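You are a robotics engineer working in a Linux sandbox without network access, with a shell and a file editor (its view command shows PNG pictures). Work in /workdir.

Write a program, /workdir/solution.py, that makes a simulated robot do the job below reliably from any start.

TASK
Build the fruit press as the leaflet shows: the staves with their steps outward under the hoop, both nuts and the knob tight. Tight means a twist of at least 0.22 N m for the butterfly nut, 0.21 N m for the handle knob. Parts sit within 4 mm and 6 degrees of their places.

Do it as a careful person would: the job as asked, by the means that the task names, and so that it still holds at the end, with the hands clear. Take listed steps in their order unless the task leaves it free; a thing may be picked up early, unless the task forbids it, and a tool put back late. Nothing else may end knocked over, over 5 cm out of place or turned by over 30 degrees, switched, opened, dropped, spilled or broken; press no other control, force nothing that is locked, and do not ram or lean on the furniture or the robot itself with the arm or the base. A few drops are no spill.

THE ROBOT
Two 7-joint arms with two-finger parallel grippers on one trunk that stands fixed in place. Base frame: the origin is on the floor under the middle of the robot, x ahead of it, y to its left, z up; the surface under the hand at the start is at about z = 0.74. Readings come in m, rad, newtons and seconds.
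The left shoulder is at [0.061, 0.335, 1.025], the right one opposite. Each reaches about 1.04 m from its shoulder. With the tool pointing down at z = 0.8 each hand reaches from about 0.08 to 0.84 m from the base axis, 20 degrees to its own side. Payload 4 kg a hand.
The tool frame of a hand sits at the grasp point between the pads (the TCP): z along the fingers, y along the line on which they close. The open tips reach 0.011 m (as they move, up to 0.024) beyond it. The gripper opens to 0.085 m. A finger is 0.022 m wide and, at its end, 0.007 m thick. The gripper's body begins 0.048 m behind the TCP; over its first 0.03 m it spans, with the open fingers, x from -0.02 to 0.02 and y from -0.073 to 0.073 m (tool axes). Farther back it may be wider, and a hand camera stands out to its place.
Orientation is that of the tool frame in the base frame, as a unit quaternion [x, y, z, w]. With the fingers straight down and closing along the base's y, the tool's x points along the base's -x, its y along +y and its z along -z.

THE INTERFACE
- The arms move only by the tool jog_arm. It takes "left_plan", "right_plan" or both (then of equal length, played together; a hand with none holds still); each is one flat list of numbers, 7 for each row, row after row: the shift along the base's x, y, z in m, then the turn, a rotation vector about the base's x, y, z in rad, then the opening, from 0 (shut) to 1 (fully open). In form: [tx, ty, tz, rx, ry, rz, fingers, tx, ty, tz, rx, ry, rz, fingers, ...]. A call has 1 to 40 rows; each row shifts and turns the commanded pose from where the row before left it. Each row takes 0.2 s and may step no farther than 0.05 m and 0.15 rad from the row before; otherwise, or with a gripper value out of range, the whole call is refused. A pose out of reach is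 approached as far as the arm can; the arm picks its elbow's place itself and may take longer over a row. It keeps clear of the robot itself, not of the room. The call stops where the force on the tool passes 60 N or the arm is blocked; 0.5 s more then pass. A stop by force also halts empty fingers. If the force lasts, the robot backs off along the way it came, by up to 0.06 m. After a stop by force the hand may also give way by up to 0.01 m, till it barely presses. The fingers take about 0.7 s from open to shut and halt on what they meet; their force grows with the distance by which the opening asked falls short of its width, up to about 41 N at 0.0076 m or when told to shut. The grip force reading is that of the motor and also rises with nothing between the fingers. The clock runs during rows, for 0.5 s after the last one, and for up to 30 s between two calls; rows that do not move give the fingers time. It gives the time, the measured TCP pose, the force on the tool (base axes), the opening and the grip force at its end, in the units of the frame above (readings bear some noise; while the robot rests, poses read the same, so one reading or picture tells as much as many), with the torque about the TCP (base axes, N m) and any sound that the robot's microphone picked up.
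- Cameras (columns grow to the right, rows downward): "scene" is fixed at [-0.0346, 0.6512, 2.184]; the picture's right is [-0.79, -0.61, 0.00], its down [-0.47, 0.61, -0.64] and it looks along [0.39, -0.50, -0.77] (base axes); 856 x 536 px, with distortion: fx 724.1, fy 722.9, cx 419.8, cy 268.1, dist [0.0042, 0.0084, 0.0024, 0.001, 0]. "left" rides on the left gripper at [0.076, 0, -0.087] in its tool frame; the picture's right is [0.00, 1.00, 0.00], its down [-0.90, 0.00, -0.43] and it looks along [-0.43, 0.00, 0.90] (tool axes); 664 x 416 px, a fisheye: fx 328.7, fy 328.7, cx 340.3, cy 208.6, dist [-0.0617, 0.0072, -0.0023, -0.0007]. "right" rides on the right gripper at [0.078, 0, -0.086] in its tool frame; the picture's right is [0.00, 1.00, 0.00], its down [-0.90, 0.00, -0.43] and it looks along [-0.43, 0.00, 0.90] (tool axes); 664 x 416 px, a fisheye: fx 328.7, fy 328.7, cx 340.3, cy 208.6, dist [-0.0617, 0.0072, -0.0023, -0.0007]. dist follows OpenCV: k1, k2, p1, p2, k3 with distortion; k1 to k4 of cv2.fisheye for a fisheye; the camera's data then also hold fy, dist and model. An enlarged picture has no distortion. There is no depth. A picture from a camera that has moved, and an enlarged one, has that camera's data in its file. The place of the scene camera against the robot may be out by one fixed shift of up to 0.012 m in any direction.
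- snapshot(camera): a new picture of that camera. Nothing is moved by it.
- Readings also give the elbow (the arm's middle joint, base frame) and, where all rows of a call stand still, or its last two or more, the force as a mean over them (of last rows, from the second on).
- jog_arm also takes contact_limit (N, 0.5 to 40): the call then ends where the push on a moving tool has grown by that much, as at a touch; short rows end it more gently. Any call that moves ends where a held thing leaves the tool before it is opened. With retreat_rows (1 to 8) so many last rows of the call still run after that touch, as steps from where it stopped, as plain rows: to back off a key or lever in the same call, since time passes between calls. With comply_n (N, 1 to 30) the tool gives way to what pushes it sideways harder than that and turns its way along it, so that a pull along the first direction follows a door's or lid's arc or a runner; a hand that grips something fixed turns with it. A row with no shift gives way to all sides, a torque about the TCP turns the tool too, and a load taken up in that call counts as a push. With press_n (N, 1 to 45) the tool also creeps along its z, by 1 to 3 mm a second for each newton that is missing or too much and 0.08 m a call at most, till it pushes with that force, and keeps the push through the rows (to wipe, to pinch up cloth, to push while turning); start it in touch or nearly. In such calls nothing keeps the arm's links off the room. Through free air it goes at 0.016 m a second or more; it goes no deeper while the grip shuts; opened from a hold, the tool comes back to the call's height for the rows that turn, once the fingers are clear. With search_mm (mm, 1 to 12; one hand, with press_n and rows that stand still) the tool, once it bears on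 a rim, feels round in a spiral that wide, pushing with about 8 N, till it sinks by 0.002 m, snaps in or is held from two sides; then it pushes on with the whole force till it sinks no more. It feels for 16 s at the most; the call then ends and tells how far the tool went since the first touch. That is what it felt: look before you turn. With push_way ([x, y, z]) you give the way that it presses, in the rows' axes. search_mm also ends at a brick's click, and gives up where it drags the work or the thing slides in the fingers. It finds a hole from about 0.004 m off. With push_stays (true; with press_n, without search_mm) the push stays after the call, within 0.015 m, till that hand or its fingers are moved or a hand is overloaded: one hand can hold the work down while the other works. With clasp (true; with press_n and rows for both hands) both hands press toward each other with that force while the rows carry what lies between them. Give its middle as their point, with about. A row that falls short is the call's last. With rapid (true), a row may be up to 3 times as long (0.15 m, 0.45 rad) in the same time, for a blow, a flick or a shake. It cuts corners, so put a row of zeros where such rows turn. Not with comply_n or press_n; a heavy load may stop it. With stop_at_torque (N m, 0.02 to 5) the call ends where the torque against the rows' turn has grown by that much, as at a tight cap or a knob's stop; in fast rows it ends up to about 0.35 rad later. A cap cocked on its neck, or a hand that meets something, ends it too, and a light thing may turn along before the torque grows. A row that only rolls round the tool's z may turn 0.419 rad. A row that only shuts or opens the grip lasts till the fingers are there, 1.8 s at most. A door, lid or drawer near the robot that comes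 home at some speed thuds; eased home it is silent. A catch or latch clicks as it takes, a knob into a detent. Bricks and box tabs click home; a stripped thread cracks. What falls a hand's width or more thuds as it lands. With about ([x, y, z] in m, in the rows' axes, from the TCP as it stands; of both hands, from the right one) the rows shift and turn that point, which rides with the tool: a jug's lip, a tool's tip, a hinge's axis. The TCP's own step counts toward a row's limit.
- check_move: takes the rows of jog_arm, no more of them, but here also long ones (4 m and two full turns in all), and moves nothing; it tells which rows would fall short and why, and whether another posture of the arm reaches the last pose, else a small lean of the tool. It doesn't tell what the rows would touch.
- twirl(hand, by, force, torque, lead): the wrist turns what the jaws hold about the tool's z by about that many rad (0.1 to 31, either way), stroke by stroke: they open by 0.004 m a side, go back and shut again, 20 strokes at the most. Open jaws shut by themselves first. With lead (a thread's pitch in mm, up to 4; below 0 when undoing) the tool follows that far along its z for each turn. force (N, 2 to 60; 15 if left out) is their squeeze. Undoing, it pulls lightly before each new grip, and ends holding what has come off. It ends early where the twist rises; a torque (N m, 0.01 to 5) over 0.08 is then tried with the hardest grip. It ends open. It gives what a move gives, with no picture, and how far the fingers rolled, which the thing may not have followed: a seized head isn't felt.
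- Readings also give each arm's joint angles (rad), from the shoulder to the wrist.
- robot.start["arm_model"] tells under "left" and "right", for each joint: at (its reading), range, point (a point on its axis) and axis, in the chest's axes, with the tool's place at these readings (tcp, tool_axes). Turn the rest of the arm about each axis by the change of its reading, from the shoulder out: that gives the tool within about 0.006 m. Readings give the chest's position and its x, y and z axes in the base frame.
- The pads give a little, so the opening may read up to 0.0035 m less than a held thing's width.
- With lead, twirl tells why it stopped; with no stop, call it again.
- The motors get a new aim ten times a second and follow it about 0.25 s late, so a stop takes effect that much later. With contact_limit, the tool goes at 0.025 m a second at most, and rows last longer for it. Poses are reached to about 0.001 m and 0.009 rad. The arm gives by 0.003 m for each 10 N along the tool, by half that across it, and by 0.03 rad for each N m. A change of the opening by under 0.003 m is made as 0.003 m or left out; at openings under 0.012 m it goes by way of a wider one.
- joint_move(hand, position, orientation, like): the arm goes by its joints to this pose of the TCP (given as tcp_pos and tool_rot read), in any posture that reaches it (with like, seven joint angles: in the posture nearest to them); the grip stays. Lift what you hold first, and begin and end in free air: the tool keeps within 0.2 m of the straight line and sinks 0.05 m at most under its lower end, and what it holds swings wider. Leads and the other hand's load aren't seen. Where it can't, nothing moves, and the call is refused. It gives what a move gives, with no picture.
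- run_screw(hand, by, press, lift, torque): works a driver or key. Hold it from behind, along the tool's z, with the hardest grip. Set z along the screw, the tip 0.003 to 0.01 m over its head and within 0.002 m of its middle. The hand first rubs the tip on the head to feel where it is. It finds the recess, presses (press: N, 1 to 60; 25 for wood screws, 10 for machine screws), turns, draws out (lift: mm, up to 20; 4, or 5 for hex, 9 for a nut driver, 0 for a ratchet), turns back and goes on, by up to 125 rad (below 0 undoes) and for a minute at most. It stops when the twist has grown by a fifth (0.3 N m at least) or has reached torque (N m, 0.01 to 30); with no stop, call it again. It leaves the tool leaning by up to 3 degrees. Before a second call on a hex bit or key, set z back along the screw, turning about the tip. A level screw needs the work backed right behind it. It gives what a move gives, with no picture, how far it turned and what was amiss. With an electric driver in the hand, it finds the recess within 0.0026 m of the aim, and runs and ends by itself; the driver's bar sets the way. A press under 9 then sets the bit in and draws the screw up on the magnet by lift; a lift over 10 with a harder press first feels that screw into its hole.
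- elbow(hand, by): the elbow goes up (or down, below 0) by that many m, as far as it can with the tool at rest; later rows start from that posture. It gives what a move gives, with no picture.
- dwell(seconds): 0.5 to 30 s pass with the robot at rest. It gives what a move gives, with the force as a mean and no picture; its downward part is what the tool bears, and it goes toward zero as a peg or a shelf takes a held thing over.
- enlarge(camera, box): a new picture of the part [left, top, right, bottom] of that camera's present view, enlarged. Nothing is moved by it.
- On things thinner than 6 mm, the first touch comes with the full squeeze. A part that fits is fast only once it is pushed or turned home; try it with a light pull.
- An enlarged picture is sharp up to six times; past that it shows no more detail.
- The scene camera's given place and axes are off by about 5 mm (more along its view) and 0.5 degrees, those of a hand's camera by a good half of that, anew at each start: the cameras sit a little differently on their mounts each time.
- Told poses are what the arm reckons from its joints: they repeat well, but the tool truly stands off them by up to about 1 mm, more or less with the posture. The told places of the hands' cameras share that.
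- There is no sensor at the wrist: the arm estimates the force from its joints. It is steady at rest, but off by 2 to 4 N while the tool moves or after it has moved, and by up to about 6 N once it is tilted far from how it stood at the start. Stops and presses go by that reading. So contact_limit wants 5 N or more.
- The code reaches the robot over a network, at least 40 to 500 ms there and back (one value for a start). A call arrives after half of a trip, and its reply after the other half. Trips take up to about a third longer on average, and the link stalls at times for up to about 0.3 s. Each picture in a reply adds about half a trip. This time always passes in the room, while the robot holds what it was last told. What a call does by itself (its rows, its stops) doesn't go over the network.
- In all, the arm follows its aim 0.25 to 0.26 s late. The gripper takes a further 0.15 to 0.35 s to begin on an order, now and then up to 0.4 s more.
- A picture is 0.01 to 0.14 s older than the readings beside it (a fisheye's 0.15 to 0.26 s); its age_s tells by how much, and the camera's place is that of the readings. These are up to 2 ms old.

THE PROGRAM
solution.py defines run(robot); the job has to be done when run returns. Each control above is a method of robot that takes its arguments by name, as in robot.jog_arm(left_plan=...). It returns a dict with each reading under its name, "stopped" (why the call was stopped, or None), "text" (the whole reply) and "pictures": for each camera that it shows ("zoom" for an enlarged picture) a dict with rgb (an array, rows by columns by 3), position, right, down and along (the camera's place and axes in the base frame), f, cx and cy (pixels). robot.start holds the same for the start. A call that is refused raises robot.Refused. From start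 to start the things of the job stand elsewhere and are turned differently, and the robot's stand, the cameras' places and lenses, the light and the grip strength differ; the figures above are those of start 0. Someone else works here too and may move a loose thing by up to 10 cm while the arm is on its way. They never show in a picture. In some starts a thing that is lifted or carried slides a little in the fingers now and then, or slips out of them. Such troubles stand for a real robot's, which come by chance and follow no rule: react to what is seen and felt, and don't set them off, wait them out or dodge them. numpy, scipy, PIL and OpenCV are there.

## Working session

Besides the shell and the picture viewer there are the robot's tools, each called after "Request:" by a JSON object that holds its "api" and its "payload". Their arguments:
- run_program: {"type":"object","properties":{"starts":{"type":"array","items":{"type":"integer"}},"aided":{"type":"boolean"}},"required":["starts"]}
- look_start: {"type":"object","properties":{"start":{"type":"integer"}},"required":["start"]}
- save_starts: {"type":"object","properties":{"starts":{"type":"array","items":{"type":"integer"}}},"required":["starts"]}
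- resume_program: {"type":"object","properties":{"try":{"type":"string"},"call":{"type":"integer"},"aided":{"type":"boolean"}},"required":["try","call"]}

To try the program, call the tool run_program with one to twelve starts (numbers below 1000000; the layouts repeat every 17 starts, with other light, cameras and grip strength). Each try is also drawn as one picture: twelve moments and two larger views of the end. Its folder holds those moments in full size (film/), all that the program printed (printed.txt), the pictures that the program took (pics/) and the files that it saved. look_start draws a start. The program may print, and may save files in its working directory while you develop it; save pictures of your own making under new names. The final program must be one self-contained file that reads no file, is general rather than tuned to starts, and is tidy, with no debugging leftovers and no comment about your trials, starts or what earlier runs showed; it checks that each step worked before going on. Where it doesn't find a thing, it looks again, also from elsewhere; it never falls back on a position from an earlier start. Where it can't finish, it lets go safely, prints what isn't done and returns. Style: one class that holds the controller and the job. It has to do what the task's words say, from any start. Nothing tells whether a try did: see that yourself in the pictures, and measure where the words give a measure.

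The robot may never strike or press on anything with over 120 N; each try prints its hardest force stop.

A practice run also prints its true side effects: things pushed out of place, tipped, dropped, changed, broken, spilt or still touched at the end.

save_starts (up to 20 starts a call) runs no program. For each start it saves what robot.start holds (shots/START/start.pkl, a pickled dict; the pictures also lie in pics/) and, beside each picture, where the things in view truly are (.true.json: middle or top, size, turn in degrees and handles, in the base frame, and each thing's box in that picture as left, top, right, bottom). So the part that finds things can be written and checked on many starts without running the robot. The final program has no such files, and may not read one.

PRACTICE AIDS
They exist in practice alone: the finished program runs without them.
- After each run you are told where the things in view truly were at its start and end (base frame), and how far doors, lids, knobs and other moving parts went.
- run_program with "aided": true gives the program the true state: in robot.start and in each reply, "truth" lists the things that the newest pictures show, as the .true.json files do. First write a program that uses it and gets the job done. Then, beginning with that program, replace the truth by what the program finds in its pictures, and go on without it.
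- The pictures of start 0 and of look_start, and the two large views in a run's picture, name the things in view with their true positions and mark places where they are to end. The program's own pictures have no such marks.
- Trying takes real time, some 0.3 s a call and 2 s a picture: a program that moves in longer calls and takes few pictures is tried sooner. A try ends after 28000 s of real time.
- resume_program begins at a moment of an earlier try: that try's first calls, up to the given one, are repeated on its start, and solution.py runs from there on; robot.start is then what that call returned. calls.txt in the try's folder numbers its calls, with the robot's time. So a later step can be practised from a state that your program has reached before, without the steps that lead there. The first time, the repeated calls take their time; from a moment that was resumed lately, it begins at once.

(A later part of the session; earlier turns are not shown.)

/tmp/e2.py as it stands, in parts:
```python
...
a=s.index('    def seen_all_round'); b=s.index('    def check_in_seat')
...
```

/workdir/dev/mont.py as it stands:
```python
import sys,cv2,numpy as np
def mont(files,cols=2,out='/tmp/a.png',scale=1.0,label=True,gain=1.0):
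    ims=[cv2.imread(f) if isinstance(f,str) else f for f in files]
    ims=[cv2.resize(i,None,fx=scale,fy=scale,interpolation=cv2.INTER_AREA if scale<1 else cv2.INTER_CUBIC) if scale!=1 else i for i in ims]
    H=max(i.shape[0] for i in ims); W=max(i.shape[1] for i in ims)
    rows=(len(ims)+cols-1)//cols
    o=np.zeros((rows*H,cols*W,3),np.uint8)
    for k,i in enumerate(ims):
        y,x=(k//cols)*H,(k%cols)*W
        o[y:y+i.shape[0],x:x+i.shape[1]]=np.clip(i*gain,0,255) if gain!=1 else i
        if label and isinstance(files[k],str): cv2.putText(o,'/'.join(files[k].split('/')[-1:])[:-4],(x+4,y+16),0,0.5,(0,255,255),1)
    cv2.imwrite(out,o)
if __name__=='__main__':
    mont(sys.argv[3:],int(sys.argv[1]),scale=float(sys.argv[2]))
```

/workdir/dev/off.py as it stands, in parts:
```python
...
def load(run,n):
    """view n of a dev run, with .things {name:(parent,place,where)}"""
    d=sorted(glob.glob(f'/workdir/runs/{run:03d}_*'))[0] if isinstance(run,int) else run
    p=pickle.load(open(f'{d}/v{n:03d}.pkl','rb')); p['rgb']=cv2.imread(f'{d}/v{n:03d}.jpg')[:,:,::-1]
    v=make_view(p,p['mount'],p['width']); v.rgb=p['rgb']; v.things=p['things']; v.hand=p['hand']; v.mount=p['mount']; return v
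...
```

```bash
cd /workdir; cat src/a_geometry.py; ls dev; grep -l ANYHOW runs/*/log.txt | xargs grep -H "ANYHOW stave" | cut -c1-200
```

```text
"""Builds the table-top fruit press from its loose parts, in the leaflet's order.

Every part has a small solid model. The hand cameras first find the parts by colour and outline; the
models' edges are then fitted to enlarged pictures before each grasp and before each insertion, so that
the held part and its seat are always measured against each other in one picture.

A pose is a 4x4 matrix. Models are written in mm, everything else is in m, rad and N.
"""
import contextlib
import functools
import itertools
from types import SimpleNamespace as Record

import cv2
import numpy as np
from numpy.linalg import inv, norm
from scipy.spatial import ConvexHull, KDTree
from scipy.spatial.transform import Rotation

MM = 0.001
DEG = np.pi / 180


# ---------------------------------------------------------------- poses

def pose(x=0.0, y=0.0, z=0.0, rx=0.0, ry=0.0, rz=0.0):
    """The pose with this position and rotation vector."""
    matrix = np.eye(4)
    matrix[:3, :3] = Rotation.from_rotvec((rx, ry, rz)).as_matrix()
    matrix[:3, 3] = x, y, z
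    return matrix


def numbers(matrix):
    """Position and rotation vector of a pose."""
    return np.r_[matrix[:3, 3], Rotation.from_matrix(matrix[:3, :3]).as_rotvec()]


def pose_of_axes(position, x, y, z):
    return pose(*position, *Rotation.from_matrix(np.column_stack((x, y, z))).as_rotvec())


def apply(matrix, points):
    return np.asarray(points) @ matrix[:3, :3].T + matrix[:3, 3]


def unit(vectors):
    return vectors / np.maximum(norm(vectors, axis=-1, keepdims=True), 1e-12)


def wrap(angle):
    return (angle + np.pi) % (2 * np.pi) - np.pi


def heading(vector):
    return np.arctan2(vector[1], vector[0])


def raised(matrix, height):
    return pose(z=height) @ matrix


def grid(*axes):
    return np.stack(np.meshgrid(*axes, indexing="ij"), -1).reshape(-1, len(axes))


DOWN = pose(rx=np.pi)
HALF_TURN = pose(rz=np.pi)


# ---------------------------------------------------------------- solid models

def rectangle(x0, x1, y0, y1, z):
    return np.array([(x0, y0, z), (x1, y0, z), (x1, y1, z), (x0, y1, z)], float)


def circle(radius, z, x=0.0, corners=48):
    angles = np.arange(corners) * 2 * np.pi / corners
    return np.column_stack((x + radius * np.cos(angles), radius * np.sin(angles), np.full(corners, z)))


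def loft(sections, colour=None, rims=None, sides=True, hole=False, solid=True, rounded=False, turn=0.0):
    """A convex body (or a hole) through cross-sections that run counter-clockwise, from the bottom up.

    Its edges are rows of: start, end, the normals of both faces, and whether it shows only as an outline.
    """
    here = apply(pose(rz=turn), np.array(sections) * MM)
    ahead = np.roll(here, -1, 1)
    count = here.shape[1]
    walls = unit(np.cross((ahead - here)[:-1] + (ahead - here)[1:], np.diff(here + ahead, axis=0)))
    walls *= -1 if hole else 1
    lid = np.tile(unit(np.cross(here[-1], ahead[-1]).sum(0)), (1, count, 1))
    faces = np.concatenate((walls[:1] if hole else -lid, walls, lid))
    edges = [np.zeros((0, 13))]
    for k in range(len(here)) if rims is None else rims:
        edges.append(np.column_stack((here[k], ahead[k], faces[k], faces[k + 1], np.full(count, rounded))))
    for k in range(len(walls) if sides and not hole else 0):
        edges.append(np.column_stack((here[k], here[k + 1], walls[k], np.roll(walls[k], 1, 0),
                                      np.full(count, count > 12))))
    corners = here[:, ::max(1, count // 24)].reshape(-1, 3) if solid and not hole else None
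    return Record(edges=np.vstack(edges), corners=corners, colour=colour)


def box(x0, x1, y0, y1, z0, z1, colour=None, **options):
    return loft([rectangle(x0, x1, y0, y1, z) for z in (z0, z1)], colour, **options)


def lathe(profile, colour=None, x=0.0, corners=48, **options):
    return loft([circle(radius, z, x, corners) for radius, z in profile], colour, **options)


def plate(outline, y0, y1, colour=None, **options):
    """A flat body with this outline in x and z, between two planes of y."""
    return loft([[(x, y, z) for x, z in outline] for y in (y1, y0)], colour, **options)


def strewn(solids, spacing):
    """Points and their normals, strewn about this far apart over the coloured ones among the solids."""
    hulls = [ConvexHull(solid.corners) for solid in solids if solid.colour is not None]
    if not hulls:
        return np.zeros((2, 0, 3))
    triangles = np.vstack([hull.points[hull.simplices] for hull in hulls])
    normals = np.vstack([hull.equations[:, :3] for hull in hulls])
    areas = norm(np.cross(triangles[:, 1] - triangles[:, 0], triangles[:, 2] - triangles[:, 0]), axis=1) / 2
    chosen = np.searchsorted(np.cumsum(areas), np.arange(spacing ** 2 / 2, areas.sum(), spacing ** 2))
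    shares = np.random.default_rng(0).dirichlet((1, 1, 1), len(chosen))
    return (shares[:, :, None] * triangles[chosen]).sum(1), normals[chosen]


def model(pieces, spacing=2.0):
    """Joins pieces: points along their edges for the pictures, and convex hulls for sight and clearance."""
    edges = np.vstack([piece.edges for piece in pieces])
    counts = np.maximum(1, np.round(norm(edges[:, 3:6] - edges[:, :3], axis=1) / (spacing * MM))).astype(int)
    along = np.concatenate([(np.arange(count) + 0.5) / count for count in counts])
    edges = np.repeat(edges, counts, 0)
    spans = edges[:, 3:6] - edges[:, :3]
    solids = [piece for piece in pieces if piece.corners is not None]
    hulls = [np.unique(ConvexHull(piece.corners).equations.round(6), axis=0) for piece in solids]
    points = edges[:, :3] + along[:, None] * spans
    low, high = points.min(0), points.max(0)
    bulk = np.vstack([points, *(piece.corners for piece in solids), strewn(solids, 3 * spacing * MM)[0]])
    bulk = bulk[np.unique(np.floor(bulk / (4 * MM)), axis=0, return_index=True)[1]]
    return Record(points=points, tangents=unit(spans), normals=edges[:, 6:12].reshape(-1, 2, 3),
                  smooth=edges[:, 12] > 0, solids=solids, bulk=bulk, planes=np.vstack(hulls),
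                  firsts=np.cumsum([0] + [len(hull) for hull in hulls[:-1]]),
                  low=low, high=high, middle=(low + high) / 2, radius=norm(high - low) / 2)


def distances(shape, points):
    """How far each point is outside each solid of a model (negative inside)."""
    return np.maximum.reduceat(points @ shape.planes[:, :3].T + shape.planes[:, 3], shape.firsts, axis=1)


def skin(shape, count):
    """About so many points and normals, strewn over the coloured surface of a model."""
    area = sum(ConvexHull(solid.corners).area for solid in shape.solids if solid.colour is not None)
    points, normals = strewn(shape.solids, np.sqrt(area / count))
    bare = distances(shape, points + 0.3 * MM * normals).min(1) > 0
    return points[bare], normals[bare]


def hidden(shape, points, eye):
    """Which points the model hides from the eye, all in the model's frame."""
    rays = eye - points
    share = np.clip(((shape.middle - points) * rays).sum(1) / (rays * rays).sum(1), 0, 1)
    result = norm(points + share[:, None] * rays - shape.middle, axis=1) < shape.radius
    if result.any():
        points, rays = points[result] + 0.3 * MM * unit(rays[result]), rays[result]
        slope = rays @ shape.planes[:, :3].T
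        slope[np.abs(slope) < 1e-12] = 1e-12
        crossing = -(points @ shape.planes[:, :3].T + shape.planes[:, 3] + 0.1 * MM) / slope
        enters = np.maximum.reduceat(np.where(slope < 0, crossing, 0), shape.firsts, axis=1)
        leaves = np.minimum.reduceat(np.where(slope > 0, crossing, 1), shape.firsts, axis=1)
        result[result] = (np.maximum(enters, 0) < np.minimum(leaves, 1)).any(1)
    return result


P1.pkl
P2.pkl
P3.pkl
Q2.pkl
build.sh
col0.py
debug.py
drop.py
ed.py
ex1.py
ex2.py
fin.py
fit1.py
fit2.py
fit3.py
fit4.py
fit5.py
fit6.py
layouts.py
lib0.py
m.py
models0.py
mont.py
off.py
ortho0.py
phantom.py
rep.sh
side.py
sim.py
skip.py
st.py
studset.py
t1.py
t2.py
t3.py
t4.py
t5.py
tri.py
twist.py
vis0.py
x.py
x1.py
runs/024_start0/log.txt:    ANYHOW stave 3 [0.59  0.117 0.762] [0.85 0.46 0.42 0.42 0.39] [ 0.641  0.123  0.768 -1.235 -1.375  1.236]
runs/024_start9/log.txt:    ANYHOW stave 6 [0.531 0.193 0.795] [0.78 0.4  0.35 0.33 0.33] [ 0.531  0.193  0.745 -0.    -0.002  1.591]
runs/030_start14/log.txt:    ANYHOW stave 10 [0.406 0.073 0.745] [0.65 0.62 0.54 0.48 0.48] [ 0.404  0.023  0.746 -1.575  0.042 -0.045]
runs/030_start14/log.txt:    ANYHOW stave 5 [0.594 0.284 0.796] [0.75 0.59 0.55 0.48 0.48] [ 0.594  0.284  0.745  0.002 -0.003  1.564]
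runs/030_start14/log.txt:    ANYHOW stave 4 [0.593 0.248 0.796] [0.82 0.81 0.71 0.7  0.7 ] [ 0.595  0.247  0.746  0.001 -0.002  1.568]
runs/030_start14/log.txt:    ANYHOW stave 3 [0.632 0.635 0.791] [0.15 0.12] [ 0.607  0.634  0.74   0.    -0.     0.003]
runs/030_start14/log.txt:    ANYHOW stave 3 [0.581 0.175 0.81 ] [0.51 0.48 0.47 0.43 0.43] [ 0.581  0.174  0.846 -2.105  2.188  0.047]
runs/030_start14/log.txt:    ANYHOW stave 3 [0.595 0.207 0.796] [0.45 0.43 0.41 0.41 0.39] [0.581 0.172 0.758 0.137 0.069 1.684]
runs/030_start14/log.txt:    ANYHOW stave 3 [0.583 0.171 0.983] [0.82 0.62 0.6  0.6  0.52] [0.58  0.17  0.761 0.096 0.112 1.564]
runs/030_start16/log.txt:    ANYHOW stave 10 [0.584 0.295 0.796] [0.72 0.5  0.49 0.45 0.42] [ 0.584  0.294  0.745 -0.003  0.001  1.544]
runs/030_start16/log.txt:    ANYHOW stave 5 [0.67  0.252 0.796] [0.81 0.67 0.66 0.64 0.5 ] [ 0.669  0.254  0.745 -0.005 -0.003  1.525]
runs/030_start16/log.txt:    ANYHOW stave 9 [0.457 0.196 0.754] [0.84 0.78 0.64 0.61 0.49] [ 0.504  0.206  0.763  1.427 -1.18  -0.954]
runs/030_start16/log.txt:    ANYHOW stave 1 [0.662 0.111 0.796] [0.83 0.65 0.65 0.63 0.51] [ 0.661  0.11   0.745 -0.001 -0.001  1.514]
runs/030_start5/log.txt:    ANYHOW stave 5 [0.655 0.286 0.791] [0.78 0.53 0.5  0.37 0.36] [0.657 0.285 0.743 0.225 0.209 1.477]
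runs/030_start5/log.txt:    ANYHOW stave 4 [0.666 0.167 0.745] [0.77 0.61 0.57 0.5  0.44] [0.617 0.176 0.747 1.3   1.076 1.066]
runs/030_start5/log.txt:    ANYHOW stave 3 [0.689 0.284 0.797] [0.83 0.14] [0.684 0.285 0.746 0.081 0.073 1.449]
runs/030_start5/log.txt:    ANYHOW stave 2 [0.608 0.119 0.749] [0.81 0.73 0.6  0.52 0.5 ] [ 0.584  0.164  0.746 -0.493  1.905 -1.962]
runs/030_start5/log.txt:    ANYHOW stave 1 [0.568 0.195 0.745] [0.77 0.68 0.6  0.57 0.48] [ 0.546  0.151  0.746 -1.544  0.347 -0.369]
runs/031_start12/log.txt:    ANYHOW stave 6 [0.541 0.199 0.743] [0.66 0.54 0.5  0.42 0.36] [ 0.568  0.154  0.743  0.541 -1.91  -1.934]
runs/031_start12/log.txt:    ANYHOW stave 4 [0.649 0.383 0.794] [0.67 0.5  0.44 0.44 0.43] [ 0.648  0.384  0.745  0.006 -0.001  1.643]
runs/031_start14/log.txt:    ANYHOW stave 9 [0.471 0.075 0.747] [0.81 0.68 0.64 0.56 0.54] [ 0.422  0.083  0.745 -1.104  1.34  -1.324]
runs/031_start14/log.txt:    ANYHOW stave 6 [0.461 0.126 0.796] [0.76 0.66 0.64 0.62 0.48] [ 0.461  0.125  0.746 -0.001 -0.003  1.187]
runs/031_start16/log.txt:    ANYHOW stave 5 [0.67  0.254 0.796] [0.81 0.58 0.41 0.4  0.38] [0.669 0.253 0.745 0.002 0.    1.513]
runs/031_start16/log.txt:    ANYHOW stave 4 [0.667 0.217 0.796] [0.8  0.44 0.38 0.38 0.37] [ 0.667  0.217  0.745 -0.004 -0.001  1.514]
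runs/031_start2/log.txt:    ANYHOW stave 7 [0.678 0.184 0.75 ] [0.59 0.56 0.53 0.51 0.5 ] [ 0.685  0.132  0.744 -1.569 -0.091  0.09 ]
runs/031_start2/log.txt:    ANYHOW stave 3 [ 0.366 -0.503  0.792] [] False
runs/031_start2/log.txt:    ANYHOW stave 3 [0.637 0.176 0.797] [0.42 0.42 0.4  0.37 0.36] [ 0.624  0.118  0.758 -0.709  0.973  1.395]
runs/031_start2/log.txt:    ANYHOW stave 3 [0.629 0.127 0.984] [0.54 0.49 0.48 0.48 0.48] [ 0.635  0.153  0.811 -1.659 -1.346 -0.957]
runs/031_start2/log.txt:    ANYHOW stave 3 [0.634 0.174 0.795] [0.45 0.43 0.42 0.4  0.37] [ 0.63   0.111  0.744 -0.934  0.217  0.155]
runs/031_start2/log.txt:    ANYHOW stave 3 [ 0.379 -0.493  0.792] [] False
runs/031_start2/log.txt:    ANYHOW stave 3 [ 0.377 -0.558  0.803] [] False
runs/031_start2/log.txt:    ANYHOW stave 3 [0.638 0.217 0.794] [0.44 0.37 0.37 0.35 0.35] [ 0.642  0.24   0.816  1.329 -1.513  0.964]
runs/031_start2/log.txt:    ANYHOW stave 3 [0.636 0.175 0.797] [0.41 0.4  0.4  0.37 0.37] [ 0.627  0.134  0.776 -0.805  0.882  1.198]
runs/031_start2/log.txt:    ANYHOW stave 3 [0.629 0.127 0.984] [0.48 0.46 0.42 0.42 0.42] [ 0.625  0.144  0.752 -0.724 -0.975 -2.105]
runs/031_start2/log.txt:    ANYHOW stave 4 [0.636 0.218 0.796] [0.46 0.38 0.38 0.36 0.34] [ 0.638  0.216  0.746 -0.018  0.028  1.425]
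runs/031_start2/log.txt:    ANYHOW stave 3 [ 0.399 -0.628  0.8  ] [] False
runs/031_start2/log.txt:    ANYHOW stave 3 [ 0.391 -0.593  0.832] [] False
runs/031_start2/log.txt:    ANYHOW stave 3 [0.635 0.174 0.795] [0.44 0.41 0.36 0.36 0.36] [ 0.641  0.219  0.837  1.583 -1.978  0.681]
runs/031_start2/log.txt:    ANYHOW stave 4 [ 0.397 -0.487  0.787] [] False
runs/031_start2/log.txt:    ANYHOW stave 4 [0.638 0.214 0.796] [0.48 0.39 0.37 0.35 0.34] [ 0.638  0.211  0.745 -0.019  0.017  1.45 ]
runs/031_start2/log.txt:    ANYHOW stave 4 [0.355 0.427 0.769] [] False
runs/031_start2/log.txt:    ANYHOW stave 3 [0.654 0.207 0.781] [0.39 0.37 0.36 0.36 0.34] [ 0.63   0.142  0.768 -0.814 -0.744 -1.579]
runs/031_start2/log.txt:    ANYHOW stave 3 [0.652 0.252 0.791] [0.46 0.45 0.42 0.39 0.39] [ 0.635  0.139  0.768 -0.967  0.734  0.937]
runs/031_start2/log.txt:    ANYHOW stave 3 [0.629 0.129 0.985] [0.48 0.47 0.46 0.44 0.42] [ 0.649  0.22   0.84   2.171  1.721 -0.822]
runs/031_start2/log.txt:    ANYHOW stave 4 [0.636 0.219 0.796] [0.42 0.39 0.38 0.36 0.36] [ 0.638  0.212  0.745 -0.005  0.     1.441]
runs/031_start2/log.txt:    ANYHOW stave 3 [ 0.345 -0.57   0.811] [] False
runs/031_start2/log.txt:    ANYHOW stave 3 [0.632 0.175 0.796] [0.42 0.41 0.4  0.39 0.38] [ 0.629  0.141  0.766 -0.65   0.85   1.376]
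runs/031_start2/log.txt:    ANYHOW stave 3 [ 0.362 -0.615  0.817] [] False
runs/031_start2/log.txt:    ANYHOW stave 4 [0.638 0.215 0.795] [0.48 0.39 0.38 0.35 0.35] [ 0.638  0.212  0.745 -0.016  0.015  1.448]
runs/031_start2/log.txt:    ANYHOW stave 4 [ 0.384 -0.625  0.833] [] False
runs/031_start2/log.txt:    ANYHOW stave 4 [ 0.398 -0.551  0.802] [] False
runs/031_start2/log.txt:    ANYHOW stave 3 [0.646 0.211 0.779] [0.42 0.4  0.38 0.38 0.35] [ 0.628  0.127  0.785 -0.979  1.088  1.173]
runs/031_start2/log.txt:    ANYHOW stave 3 [0.629 0.128 0.984] [0.48 0.45 0.44 0.44 0.42] [ 0.647  0.237  0.812 -0.169 -2.54   1.672]
runs/031_start2/log.txt:    ANYHOW stave 4 [0.636 0.219 0.796] [0.47 0.36 0.36 0.36 0.35] [ 0.639  0.216  0.746 -0.019  0.01   1.458]
runs/031_start2/log.txt:    ANYHOW stave 3 [0.635 0.175 0.796] [0.39 0.38 0.36 0.35 0.34] [ 0.642  0.227  0.814  2.086  0.267 -0.247]
runs/031_start2/log.txt:    ANYHOW stave 3 [ 0.373 -0.655  0.796] [] False
runs/031_start2/log.txt:    ANYHOW stave 3 [ 0.384 -0.565  0.807] [] False
runs/031_start2/log.txt:    ANYHOW stave 4 [0.638 0.213 0.795] [0.42 0.4  0.38 0.36 0.35] [ 0.637  0.212  0.745 -0.014  0.011  1.45 ]
runs/031_start2/log.txt:    ANYHOW stave 4 [ 0.383 -0.471  0.805] [] False
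< truncated lines 279-316 >
...671  0.15   0.746  1.57  -0.137 -0.116]
runs/038_start53/log.txt:    ANYHOW stave 10 [0.665 0.095 0.747] [0.76 0.76 0.63 0.53 0.48] [ 0.674  0.144  0.746  1.566 -0.139 -0.11 ]
runs/039_start53/log.txt:    ANYHOW stave 10 [0.676 0.063 0.746] [0.7  0.69 0.64 0.5  0.42] [ 0.685  0.113  0.746  1.556 -0.152 -0.101]
runs/040_start65/log.txt:    ANYHOW stave 4 [0.519 0.166 0.746] [0.76 0.68 0.58 0.56 0.44] [ 0.543  0.21   0.746  1.533 -0.387 -0.378]
runs/040_start65/log.txt:    ANYHOW stave 4 [0.521 0.116 0.746] [0.8  0.79 0.79 0.67 0.66] [ 0.545  0.161  0.746  1.54  -0.381 -0.395]
runs/040_start72/log.txt:    ANYHOW stave 6 [0.562 0.268 0.796] [0.74 0.52 0.5  0.46 0.45] [ 0.562  0.266  0.745 -0.003  0.003  1.577]
runs/045_start128/log.txt:    ANYHOW stave 4 [0.595 0.044 0.75 ] [0.76 0.6  0.52 0.51 0.48] [0.566 0.08  0.746 1.505 0.528 0.519]
runs/045_start129/log.txt:    ANYHOW stave 4 [0.504 0.466 0.768] [0.68 0.56 0.48 0.45 0.43] [0.454 0.466 0.746 1.231 1.158 1.126]
runs/045_start130/log.txt:    ANYHOW stave 1 [0.66  0.131 0.791] [0.77 0.51 0.47 0.44 0.43] [ 0.657  0.133  0.746  0.001 -0.001  1.327]
runs/045_start130/log.txt:    ANYHOW stave 9 [0.574 0.176 0.798] [0.18] [ 0.571  0.174  0.746 -0.063 -0.088  1.577]
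runs/045_start130/log.txt:    ANYHOW stave 9 [ 0.49  -0.013  0.765] [0.5  0.4  0.39 0.39 0.39] [ 0.486 -0.064  0.784 -1.708  0.124 -0.127]
runs/045_start130/log.txt:    ANYHOW stave 9 [0.509 0.018 0.791] [0.4  0.39 0.36 0.34 0.34] [ 0.484 -0.062  0.778  0.154  2.33   1.976]
runs/045_start130/log.txt:    ANYHOW stave 9 [ 0.493 -0.022  0.802] [0.4  0.36 0.35 0.35 0.35] [ 0.499  0.038  0.763  0.061 -1.662  2.563]
runs/045_start130/log.txt:    ANYHOW stave 9 [0.576 0.181 0.791] [0.18] [ 0.573  0.176  0.746 -0.074 -0.073  1.631]
runs/045_start130/log.txt:    ANYHOW stave 9 [0.498 0.044 0.791] [0.37 0.33 0.3  0.27 0.27] [ 0.49  -0.062  0.789 -1.76   0.314  0.115]
runs/045_start130/log.txt:    ANYHOW stave 9 [ 0.495 -0.013  0.784] [0.38 0.38 0.38 0.37 0.34] [ 0.504  0.034  0.773  0.11  -2.181  1.95 ]
runs/045_start130/log.txt:    ANYHOW stave 9 [0.574 0.177 0.791] [0.16] [ 0.573  0.175  0.745 -0.08  -0.089  1.623]
runs/045_start130/log.txt:    ANYHOW stave 9 [0.498 0.048 0.791] [0.35 0.34 0.34 0.3  0.29] [ 0.483 -0.058  0.796 -1.933  0.098 -0.257]
runs/045_start130/log.txt:    ANYHOW stave 9 [ 0.492 -0.008  0.789] [0.4  0.38 0.36 0.36 0.36] [ 0.502 -0.051  0.817 -0.115 -2.718 -1.489]
runs/045_start130/log.txt:    ANYHOW stave 9 [0.574 0.175 0.797] [0.22] [ 0.572  0.175  0.746 -0.059 -0.101  1.644]
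runs/045_start130/log.txt:    ANYHOW stave 6 [0.589 0.063 0.796] [0.84 0.6  0.44 0.42 0.34] [0.584 0.069 0.746 0.073 0.073 1.584]
runs/045_start130/log.txt:    ANYHOW stave 9 [ 0.497 -0.017  0.773] [0.4  0.35 0.35 0.35 0.34] [ 0.492 -0.026  0.749 -0.008  0.011 -0.254]
runs/045_start130/log.txt:    ANYHOW stave 9 [0.576 0.178 0.791] [0.23] [ 0.572  0.176  0.745 -0.065 -0.086  1.64 ]
runs/045_start130/log.txt:    ANYHOW stave 9 [0.498 0.043 0.791] [0.34 0.32 0.32 0.32 0.32] [ 0.504  0.034  0.767 -0.133 -1.602  2.35 ]
runs/045_start130/log.txt:    ANYHOW stave 9 [0.574 0.174 0.797] [0.21] [ 0.572  0.176  0.745 -0.063 -0.103  1.646]
runs/045_start130/log.txt:    ANYHOW stave 9 [ 0.475 -0.007  0.771] [0.37 0.36 0.34 0.31 0.31] [ 0.496 -0.065  0.802 -0.183  2.438  1.682]
runs/045_start130/log.txt:    ANYHOW stave 9 [0.506 0.019 0.791] [0.38 0.35 0.35 0.35 0.34] [ 0.488 -0.064  0.78  -1.643  0.387  0.141]
runs/045_start130/log.txt:    ANYHOW stave 9 [ 0.5   -0.013  0.763] [0.42 0.4  0.37 0.36 0.34] [ 0.495 -0.063  0.778 -1.691 -0.112 -0.335]
runs/045_start130/log.txt:    ANYHOW stave 9 [ 0.497 -0.018  0.803] [0.41 0.4  0.39 0.38 0.38] [ 0.494 -0.024  0.748  0.013  0.008 -0.282]
runs/045_start130/log.txt:    ANYHOW stave 9 [0.574 0.175 0.796] [0.21] [ 0.572  0.175  0.746 -0.061 -0.094  1.636]
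runs/045_start130/log.txt:    ANYHOW stave 9 [ 0.5   -0.018  0.797] [0.4  0.4  0.34 0.34 0.33] [ 0.495 -0.025  0.749  0.002 -0.005 -0.286]
runs/045_start130/log.txt:    ANYHOW stave 9 [0.574 0.18  0.791] [0.21] [ 0.572  0.175  0.746 -0.073 -0.063  1.628]
runs/045_start130/log.txt:    ANYHOW stave 9 [0.499 0.049 0.791] [0.4  0.38 0.35 0.32 0.3 ] [ 0.486 -0.058  0.79  -1.767  0.179 -0.179]
runs/045_start130/log.txt:    ANYHOW stave 9 [ 0.491 -0.033  0.792] [0.33 0.31] [ 0.498 -0.02   0.749  0.013 -0.005 -0.238]
runs/045_start130/log.txt:    ANYHOW stave 9 [0.574 0.179 0.791] [0.17] [ 0.572  0.175  0.747 -0.101 -0.105  1.634]
runs/045_start130/log.txt:    ANYHOW stave 9 [ 0.495 -0.017  0.8  ] [0.38 0.33] [ 0.495 -0.023  0.748  0.017 -0.009 -0.272]
runs/045_start130/log.txt:    ANYHOW stave 9 [0.574 0.175 0.797] [0.18] [ 0.572  0.175  0.746 -0.092 -0.121  1.629]
runs/045_start130/log.txt:    ANYHOW stave 9 [ 0.332 -0.554  0.803] [] False
runs/045_start130/log.txt:    ANYHOW stave 9 [0.573 0.175 0.798] [0.22] [ 0.572  0.175  0.745 -0.07  -0.095  1.638]
runs/045_start130/log.txt:    ANYHOW stave 9 [ 0.49  -0.021  0.799] [0.39 0.37] [ 0.494 -0.023  0.748  0.022 -0.006 -0.281]
runs/045_start130/log.txt:    ANYHOW stave 9 [ 0.312 -0.573  0.798] [] False
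runs/045_start130/log.txt:    ANYHOW stave 9 [ 0.494 -0.021  0.801] [0.39 0.39] [ 0.497 -0.018  0.749  0.063  0.025 -0.233]
runs/045_start130/log.txt:    ANYHOW stave 9 [0.574 0.179 0.791] [0.2] [ 0.572  0.175  0.746 -0.076 -0.081  1.637]
runs/045_start130/log.txt:    ANYHOW stave 9 [ 0.338 -0.62   0.794] [] False
runs/045_start130/log.txt:    ANYHOW stave 9 [ 0.484 -0.04   0.777] [0.37 0.36] [ 0.497 -0.02   0.75   0.001  0.006 -0.258]
runs/045_start130/log.txt:    ANYHOW stave 9 [0.504 0.001 0.791] [0.34 0.34 0.2 ] [ 0.495 -0.02   0.749  0.     0.009 -0.236]
runs/045_start130/log.txt:    ANYHOW stave 9 [0.574 0.172 0.791] [0.22] [ 0.572  0.176  0.746 -0.052 -0.104  1.636]
runs/045_start130/log.txt:    ANYHOW stave 9 [ 0.488 -0.026  0.8  ] [0.32 0.31] [ 0.497 -0.018  0.748  0.107 -0.008 -0.25 ]
runs/045_start130/log.txt:    ANYHOW stave 9 [0.574 0.175 0.792] [0.22] [ 0.572  0.175  0.746 -0.058 -0.092  1.635]
runs/045_start130/log.txt:    ANYHOW stave 9 [ 0.326 -0.556  0.792] [] False
runs/045_start130/log.txt:    ANYHOW stave 9 [ 0.488 -0.025  0.799] [0.3  0.26] [ 0.498 -0.017  0.748  0.112 -0.015 -0.245]
runs/045_start130/log.txt:    ANYHOW stave 9 [0.574 0.176 0.798] [0.24] [ 0.572  0.175  0.746 -0.063 -0.09   1.636]
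runs/045_start130/log.txt:    ANYHOW stave 9 [ 0.31  -0.547  0.829] [] False
runs/045_start130/log.txt:    ANYHOW stave 9 [ 0.493 -0.02   0.802] [0.38 0.35 0.32] [ 0.496  0.001  0.74   0.    -0.     2.417]
runs/045_start130/log.txt:    ANYHOW stave 9 [0.573 0.179 0.795] [0.21] [ 0.572  0.175  0.745 -0.081 -0.074  1.635]
runs/045_start130/log.txt:    ANYHOW stave 9 [ 0.494 -0.018  0.799] [0.36 0.34 0.34] [ 0.498 -0.02   0.747  0.02  -0.01  -0.233]
runs/045_start130/log.txt:    ANYHOW stave 9 [0.573 0.179 0.791] [0.16] [ 0.573  0.175  0.747 -0.104 -0.118  1.633]
runs/045_start130/log.txt:    ANYHOW stave 9 [ 0.488 -0.026  0.802] [0.34 0.28] [ 0.498 -0.017  0.749  0.111 -0.01  -0.273]
runs/045_start130/log.txt:    ANYHOW stave 9 [ 0.324 -0.538  0.818] [] False
runs/045_start130/log.txt:    ANYHOW stave 9 [0.573 0.175 0.798] [0.22] [ 0.572  0.176  0.746 -0.053 -0.095  1.631]
runs/045_start130/log.txt:    ANYHOW stave 9 [ 0.488 -0.026  0.802] [0.33 0.31] [ 0.498 -0.018  0.749  0.114 -0.016 -0.25 ]
runs/045_start130/log.txt:    ANYHOW stave 9 [0.574 0.175 0.796] [0.22] [ 0.572  0.175  0.746 -0.058 -0.092  1.635]
runs/045_start130/log.txt:    ANYHOW stave 9 [ 0.325 -0.512  0.786] [] False
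runs/045_start130/log.txt:    ANYHOW stave 9 [ 0.498 -0.036  0.771] [0.32 0.31] [ 0.491 -0.024  0.748  0.003  0.017 -0.305]
runs/045_start130/log.txt:    ANYHOW stave 9 [0.483 0.003 0.789] [0.34 0.33 0.25] [ 0.493 -0.014  0.748  0.08   0.011 -0.306]
runs/045_start130/log.txt:    ANYHOW stave 9 [0.575 0.173 0.791] [0.22] [ 0.572  0.175  0.746 -0.053 -0.098  1.637]
runs/045_start130/log.txt:    ANYHOW stave 9 [ 0.483 -0.05   0.785] [0.31 0.3 ] [ 0.495 -0.019  0.748  0.021  0.031 -0.281]
runs/045_start130/log.txt:    ANYHOW stave 9 [ 0.494 -0.003  0.788] [0.38 0.34 0.33] [ 0.5   -0.015  0.749  0.071  0.012 -0.297]
runs/045_start130/log.txt:    ANYHOW stave 9 [0.574 0.178 0.791] [0.22] [ 0.572  0.175  0.745 -0.061 -0.074  1.628]
runs/045_start130/log.txt:    ANYHOW stave 9 [ 0.489 -0.026  0.801] [0.35 0.31] [ 0.498 -0.018  0.749  0.114 -0.016 -0.253]
runs/045_start130/log.txt:    ANYHOW stave 9 [0.574 0.175 0.792] [0.22] [ 0.572  0.175  0.746 -0.055 -0.095  1.636]
runs/045_start130/log.txt:    ANYHOW stave 9 [ 0.33  -0.541  0.794] [] False
runs/045_start130/log.txt:    ANYHOW stave 9 [ 0.488 -0.027  0.802] [0.34 0.34] [ 0.498 -0.018  0.749  0.116 -0.016 -0.266]
runs/045_start130/log.txt:    ANYHOW stave 9 [0.574 0.174 0.798] [0.21] [ 0.572  0.175  0.746 -0.057 -0.101  1.639]
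runs/045_start130/log.txt:    ANYHOW stave 9 [ 0.322 -0.576  0.81 ] [] False
runs/045_start130/log.txt:    ANYHOW stave 9 [ 0.494 -0.02   0.8  ] [0.4  0.4  0.33] [ 0.499 -0.018  0.749  0.081  0.007 -0.241]
runs/045_start130/log.txt:    ANYHOW stave 9 [0.574 0.18  0.791] [0.23] [ 0.572  0.175  0.745 -0.06  -0.077  1.627]
runs/045_start131/log.txt:    ANYHOW stave 1 [0.665 0.185 0.755] [0.66 0.6  0.52 0.45 0.39] [ 0.643  0.14   0.746 -1.531  0.4   -0.427]
runs/047_start130/log.txt:    ANYHOW stave 9 [0.535 0.371 0.752] [0.79 0.64 0.52 0.5  0.4 ] [ 0.536  0.319  0.746 -1.573 -0.012 -0.015]
runs/047_start130/log.txt:    ANYHOW stave 6 [0.588 0.07  0.796] [0.83 0.35 0.33 0.32 0.28] [0.584 0.069 0.746 0.074 0.073 1.583]
runs/047_start130/log.txt:    ANYHOW stave 9 [0.531 0.227 0.75 ] [0.8  0.79 0.56 0.54 0.51] [0.517 0.273 0.746 1.566 0.231 0.245]
runs/049_start133/log.txt:    ANYHOW stave 5 [0.519 0.34  0.749] [0.46 0.43 0.42 0.38 0.36] [ 0.521  0.39   0.747  1.564 -0.109  0.113]
runs/049_start133/log.txt:    ANYHOW stave 5 [0.593 0.291 0.791] [0.52 0.39 0.38 0.36 0.36] [ 0.522  0.289  0.746 -1.572 -0.024 -0.021]
runs/049_start133/log.txt:    ANYHOW stave 5 [ 0.42  -0.139  0.798] [0.29] [ 0.422 -0.135  0.748  0.008  0.057  2.854]
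runs/049_start133/log.txt:    ANYHOW stave 5 [0.52  0.339 0.751] [0.44 0.43 0.42 0.4  0.36] [ 0.521  0.391  0.748  0.175 -2.138  2.141]
runs/049_start133/log.txt:    ANYHOW stave 5 [0.599 0.284 0.796] [0.41 0.38 0.34 0.34 0.32] [ 0.521  0.39   0.749  1.554  0.205 -0.202]
runs/049_start133/log.txt:    ANYHOW stave 5 [ 0.414 -0.138  0.799] [0.25] [ 0.415 -0.138  0.749  0.021  0.14   2.874]
runs/049_start133/log.txt:    ANYHOW stave 5 [ 0.419 -0.137  0.801] [0.75] [ 0.418 -0.137  0.75   0.004 -0.007  2.851]
runs/049_start140/log.txt:    ANYHOW stave 2 [0.689 0.226 0.753] [0.5  0.45 0.4  0.36 0.35] [ 0.724  0.262  0.753  1.537 -0.65  -0.539]
runs/049_start140/log.txt:    ANYHOW stave 2 [0.721 0.273 0.796] [0.5  0.48 0.42 0.41 0.4 ] [ 0.661  0.191  0.747 -1.364  0.407 -0.651]
runs/049_start140/log.txt:    ANYHOW stave 2 [0.717 0.27  0.954] [0.61 0.61 0.6  0.59 0.58] [ 0.724  0.264  0.759  1.581 -0.674 -0.495]
runs/049_start140/log.txt:    ANYHOW stave 4 [ 0.51  -0.25   0.748] [0.47 0.39 0.38 0.36 0.33] [ 0.488 -0.21   0.748 -0.317  1.923 -1.842]
runs/049_start140/log.txt:    ANYHOW stave 4 [0.681 0.327 0.792] [0.19] [ 0.679  0.325  0.745 -0.026 -0.113  2.246]
runs/049_start140/log.txt:    ANYHOW stave 4 [0.559 0.073 0.798] [0.32] [ 0.561  0.071  0.748  0.007  0.013 -0.097]
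runs/049_start140/log.txt:    ANYHOW stave 4 [ 0.512 -0.255  0.75 ] [0.46 0.44 0.34 0.33 0.33] [ 0.488 -0.21   0.748 -0.308  1.92  -1.837]
runs/049_start140/log.txt:    ANYHOW stave 4 [0.554 0.068 0.8  ] [0.33] [ 0.556  0.072  0.749  0.043  0.013 -0.122]
runs/049_start140/log.txt:    ANYHOW stave 4 [0.674 0.322 0.797] [0.2] [0.678 0.324 0.745 0.094 0.175 2.242]
runs/049_start140/log.txt:    ANYHOW stave 4 [0.631 0.138 0.747] [0.66 0.62 0.52 0.5  0.43] [ 0.581  0.136  0.746 -1.224  1.184 -1.188]
runs/049_start140/log.txt:    ANYHOW stave 6 [ 0.516 -0.261  0.749] [0.46 0.46 0.45 0.4  0.38] [ 0.488 -0.209  0.746  1.545  0.369  0.403]
runs/049_start140/log.txt:    ANYHOW stave 6 [0.554 0.067 0.798] [0.38] [ 0.562  0.071  0.747 -0.01   0.007 -0.121]
runs/049_start140/log.txt:    ANYHOW stave 6 [0.561 0.276 0.796] [0.23] [ 0.561  0.268  0.74  -0.    -0.     1.575]
runs/049_start140/log.txt:    ANYHOW stave 6 [ 0.513 -0.255  0.749] [0.49 0.42 0.35 0.33 0.33] [ 0.488 -0.21   0.747 -0.37   1.931 -1.874]
runs/049_start140/log.txt:    ANYHOW stave 6 [0.555 0.074 0.796] [0.38] [ 0.561  0.071  0.747 -0.035  0.009 -0.131]
runs/049_start140/log.txt:    ANYHOW stave 6 [0.561 0.269 0.796] [0.36] [ 0.564  0.273  0.745 -0.061 -0.038  1.567]
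runs/049_start140/log.txt:    ANYHOW stave 2 [ 0.604 -0.442  0.749] [0.45 0.44 0.36 0.34 0.34] [ 0.551 -0.444  0.756 -1.298  1.289 -1.082]
runs/049_start140/log.txt:    ANYHOW stave 2 [ 0.557 -0.441  0.791] [0.46 0.44 0.41 0.4  0.38] [ 0.529 -0.446  0.755  1.166  1.267  1.262]
runs/049_start140/log.txt:    ANYHOW stave 2 [ 0.624 -0.438  0.791] [0.46 0.39 0.38 0.37 0.37] [ 0.551 -0.444  0.757 -1.297  1.293 -1.077]
runs/049_start140/log.txt:    ANYHOW stave 6 [0.555 0.073 0.799] [0.76] [ 0.556  0.071  0.749 -0.008  0.003 -0.094]
runs/049_start140/log.txt:    ANYHOW stave 2 [ 0.599 -0.441  0.756] [0.44 0.34 0.34 0.32 0.32] [ 0.552 -0.444  0.757 -1.302  1.291 -1.081]
runs/049_start140/log.txt:    ANYHOW stave 2 [ 0.62  -0.439  0.791] [0.45 0.42 0.39 0.38 0.36] [ 0.552 -0.444  0.756 -1.281  1.298 -1.067]
runs/049_start140/log.txt:    ANYHOW stave 2 [ 0.54  -0.443  0.791] [0.44 0.42 0.4  0.4  0.36] [ 0.629 -0.442  0.746  1.126 -1.135 -1.191]
runs/049_start140/log.txt:    ANYHOW stave 2 [ 0.603 -0.442  0.75 ] [0.48 0.44 0.44 0.42 0.4 ] [ 0.63  -0.44   0.752 -1.161 -1.215  1.285]
runs/049_start140/log.txt:    ANYHOW stave 2 [ 0.557 -0.441  0.791] [0.46 0.44 0.36 0.33 0.32] [ 0.552 -0.442  0.752 -1.241  1.263 -1.126]
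runs/049_start140/log.txt:    ANYHOW stave 2 [ 0.624 -0.438  0.791] [0.48 0.42 0.4  0.35 0.34] [ 0.552 -0.444  0.756 -1.293  1.293 -1.075]
runs/049_start140/log.txt:    ANYHOW stave 2 [ 0.582 -0.444  0.758] [0.4  0.38 0.35 0.34 0.34] [ 0.552 -0.443  0.752 -1.245  1.27  -1.111]
runs/049_start140/log.txt:    ANYHOW stave 2 [ 0.62  -0.438  0.791] [0.38 0.36 0.36 0.34 0.31] [ 0.551 -0.443  0.752 -1.276  1.248 -1.139]
runs/049_start140/log.txt:    ANYHOW stave 2 [ 0.543 -0.448  0.791] [0.49 0.44 0.41 0.38 0.38] [ 0.551 -0.445  0.754  1.212  1.321  1.181]
runs/049_start140/log.txt:    ANYHOW stave 2 [ 0.603 -0.442  0.747] [0.44 0.43 0.37 0.36 0.34] [ 0.551 -0.444  0.756 -1.304  1.289 -1.082]
runs/049_start140/log.txt:    ANYHOW stave 2 [ 0.557 -0.441  0.791] [0.67 0.46 0.45 0.36 0.34] [ 0.631 -0.439  0.755 -1.178 -1.26   1.274]
runs/049_start140/log.txt:    ANYHOW stave 2 [ 0.613 -0.441  0.753] [0.62 0.53 0.47 0.44 0.42] [ 0.637 -0.396  0.755 -0.525 -1.927  1.93 ]
runs/049_start143/log.txt:    ANYHOW stave 1 [0.605 0.17  0.759] [0.72 0.58 0.44 0.43 0.36] [ 0.648  0.177  0.777 -1.397 -1.628  1.112]
```

```bash
cd /workdir/dev; cat > ly.py <<'EOF'
from off import *
import sys
run,first=sys.argv[1],int(sys.argv[2])
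d='/workdir/runs/'+run
ims=[load(d,first+k).rgb[:,:,::-1] for k in (1,3,5)]
h=max(i.shape[0] for i in ims)
cv2.imwrite('/tmp/a.png',np.hstack([cv2.resize(i,(600,int(600*i.shape[0]/i.shape[1]))) for i in ims]))
print([i.shape for i in ims])
EOF
python3 ly.py 049_start133 34; sed -n 116,124p ../runs/049_start133/log.txt | cut -c1-160
```

```text
[(664, 664, 3), (664, 664, 3), (664, 664, 3)]
#100 t202 jog_a r n11  [0.5995, -0.4802, 1.0493] F [-1.3, 0.5, 0.7] w 0.0853 q -0.4 0.6 -0.2 1.0 0.1 1.5 -1.4 el 1.36 
SEARCH stave 5 views 28 33
#102 t209 jog_a r n9  [0.4202, -0.4801, 1.0804] F [0.9, -0.5, 0.0] w 0.0853 q -0.5 0.2 -0.1 1.5 0.0 1.4 -1.2 el 1.44 
#103 t210 jog_a r n2  [0.4206, -0.4801, 1.0803] F [0.9, -0.4, -0.1] w 0.0853 q -0.5 0.2 -0.1 1.5 0.0 1.4 -1.2 el 1.44 
#104 t217 jog_a l n29  [0.521, 0.2899, 0.9571] F [0.0, 0.7, -0.7] w 0.0853 q -0.3 0.5 -0.6 1.6 0.3 1.2 1.2 el 1.39 
#107 t222 jog_a l n17  [0.5687, 0.3416, 0.9577] F [-0.1, -0.3, -0.5] w 0.0853 q -0.1 0.6 -0.2 1.4 0.1 1.2 -0.1 el 1.38 
#110 t227 jog_a l n17  [0.5192, 0.3912, 0.9563] F [0.3, 0.7, 1.1] w 0.0853 q -0.0 0.4 0.2 1.6 -0.1 1.1 -1.4 el 1.4 
    ANYHOW stave 5 [0.519 0.34  0.749] [0.46 0.43 0.42 0.38 0.36] [ 0.521  0.39   0.747  1.564 -0.109  0.113]
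#113 t236 jog_a l n29  [0.5889, 0.2416, 0.9565] F [-0.2, 0.9, 0.5] w 0.0853 q -0.2 0.7 -0.6 1.3 0.4 1.3 1.2 el 1.35 
```

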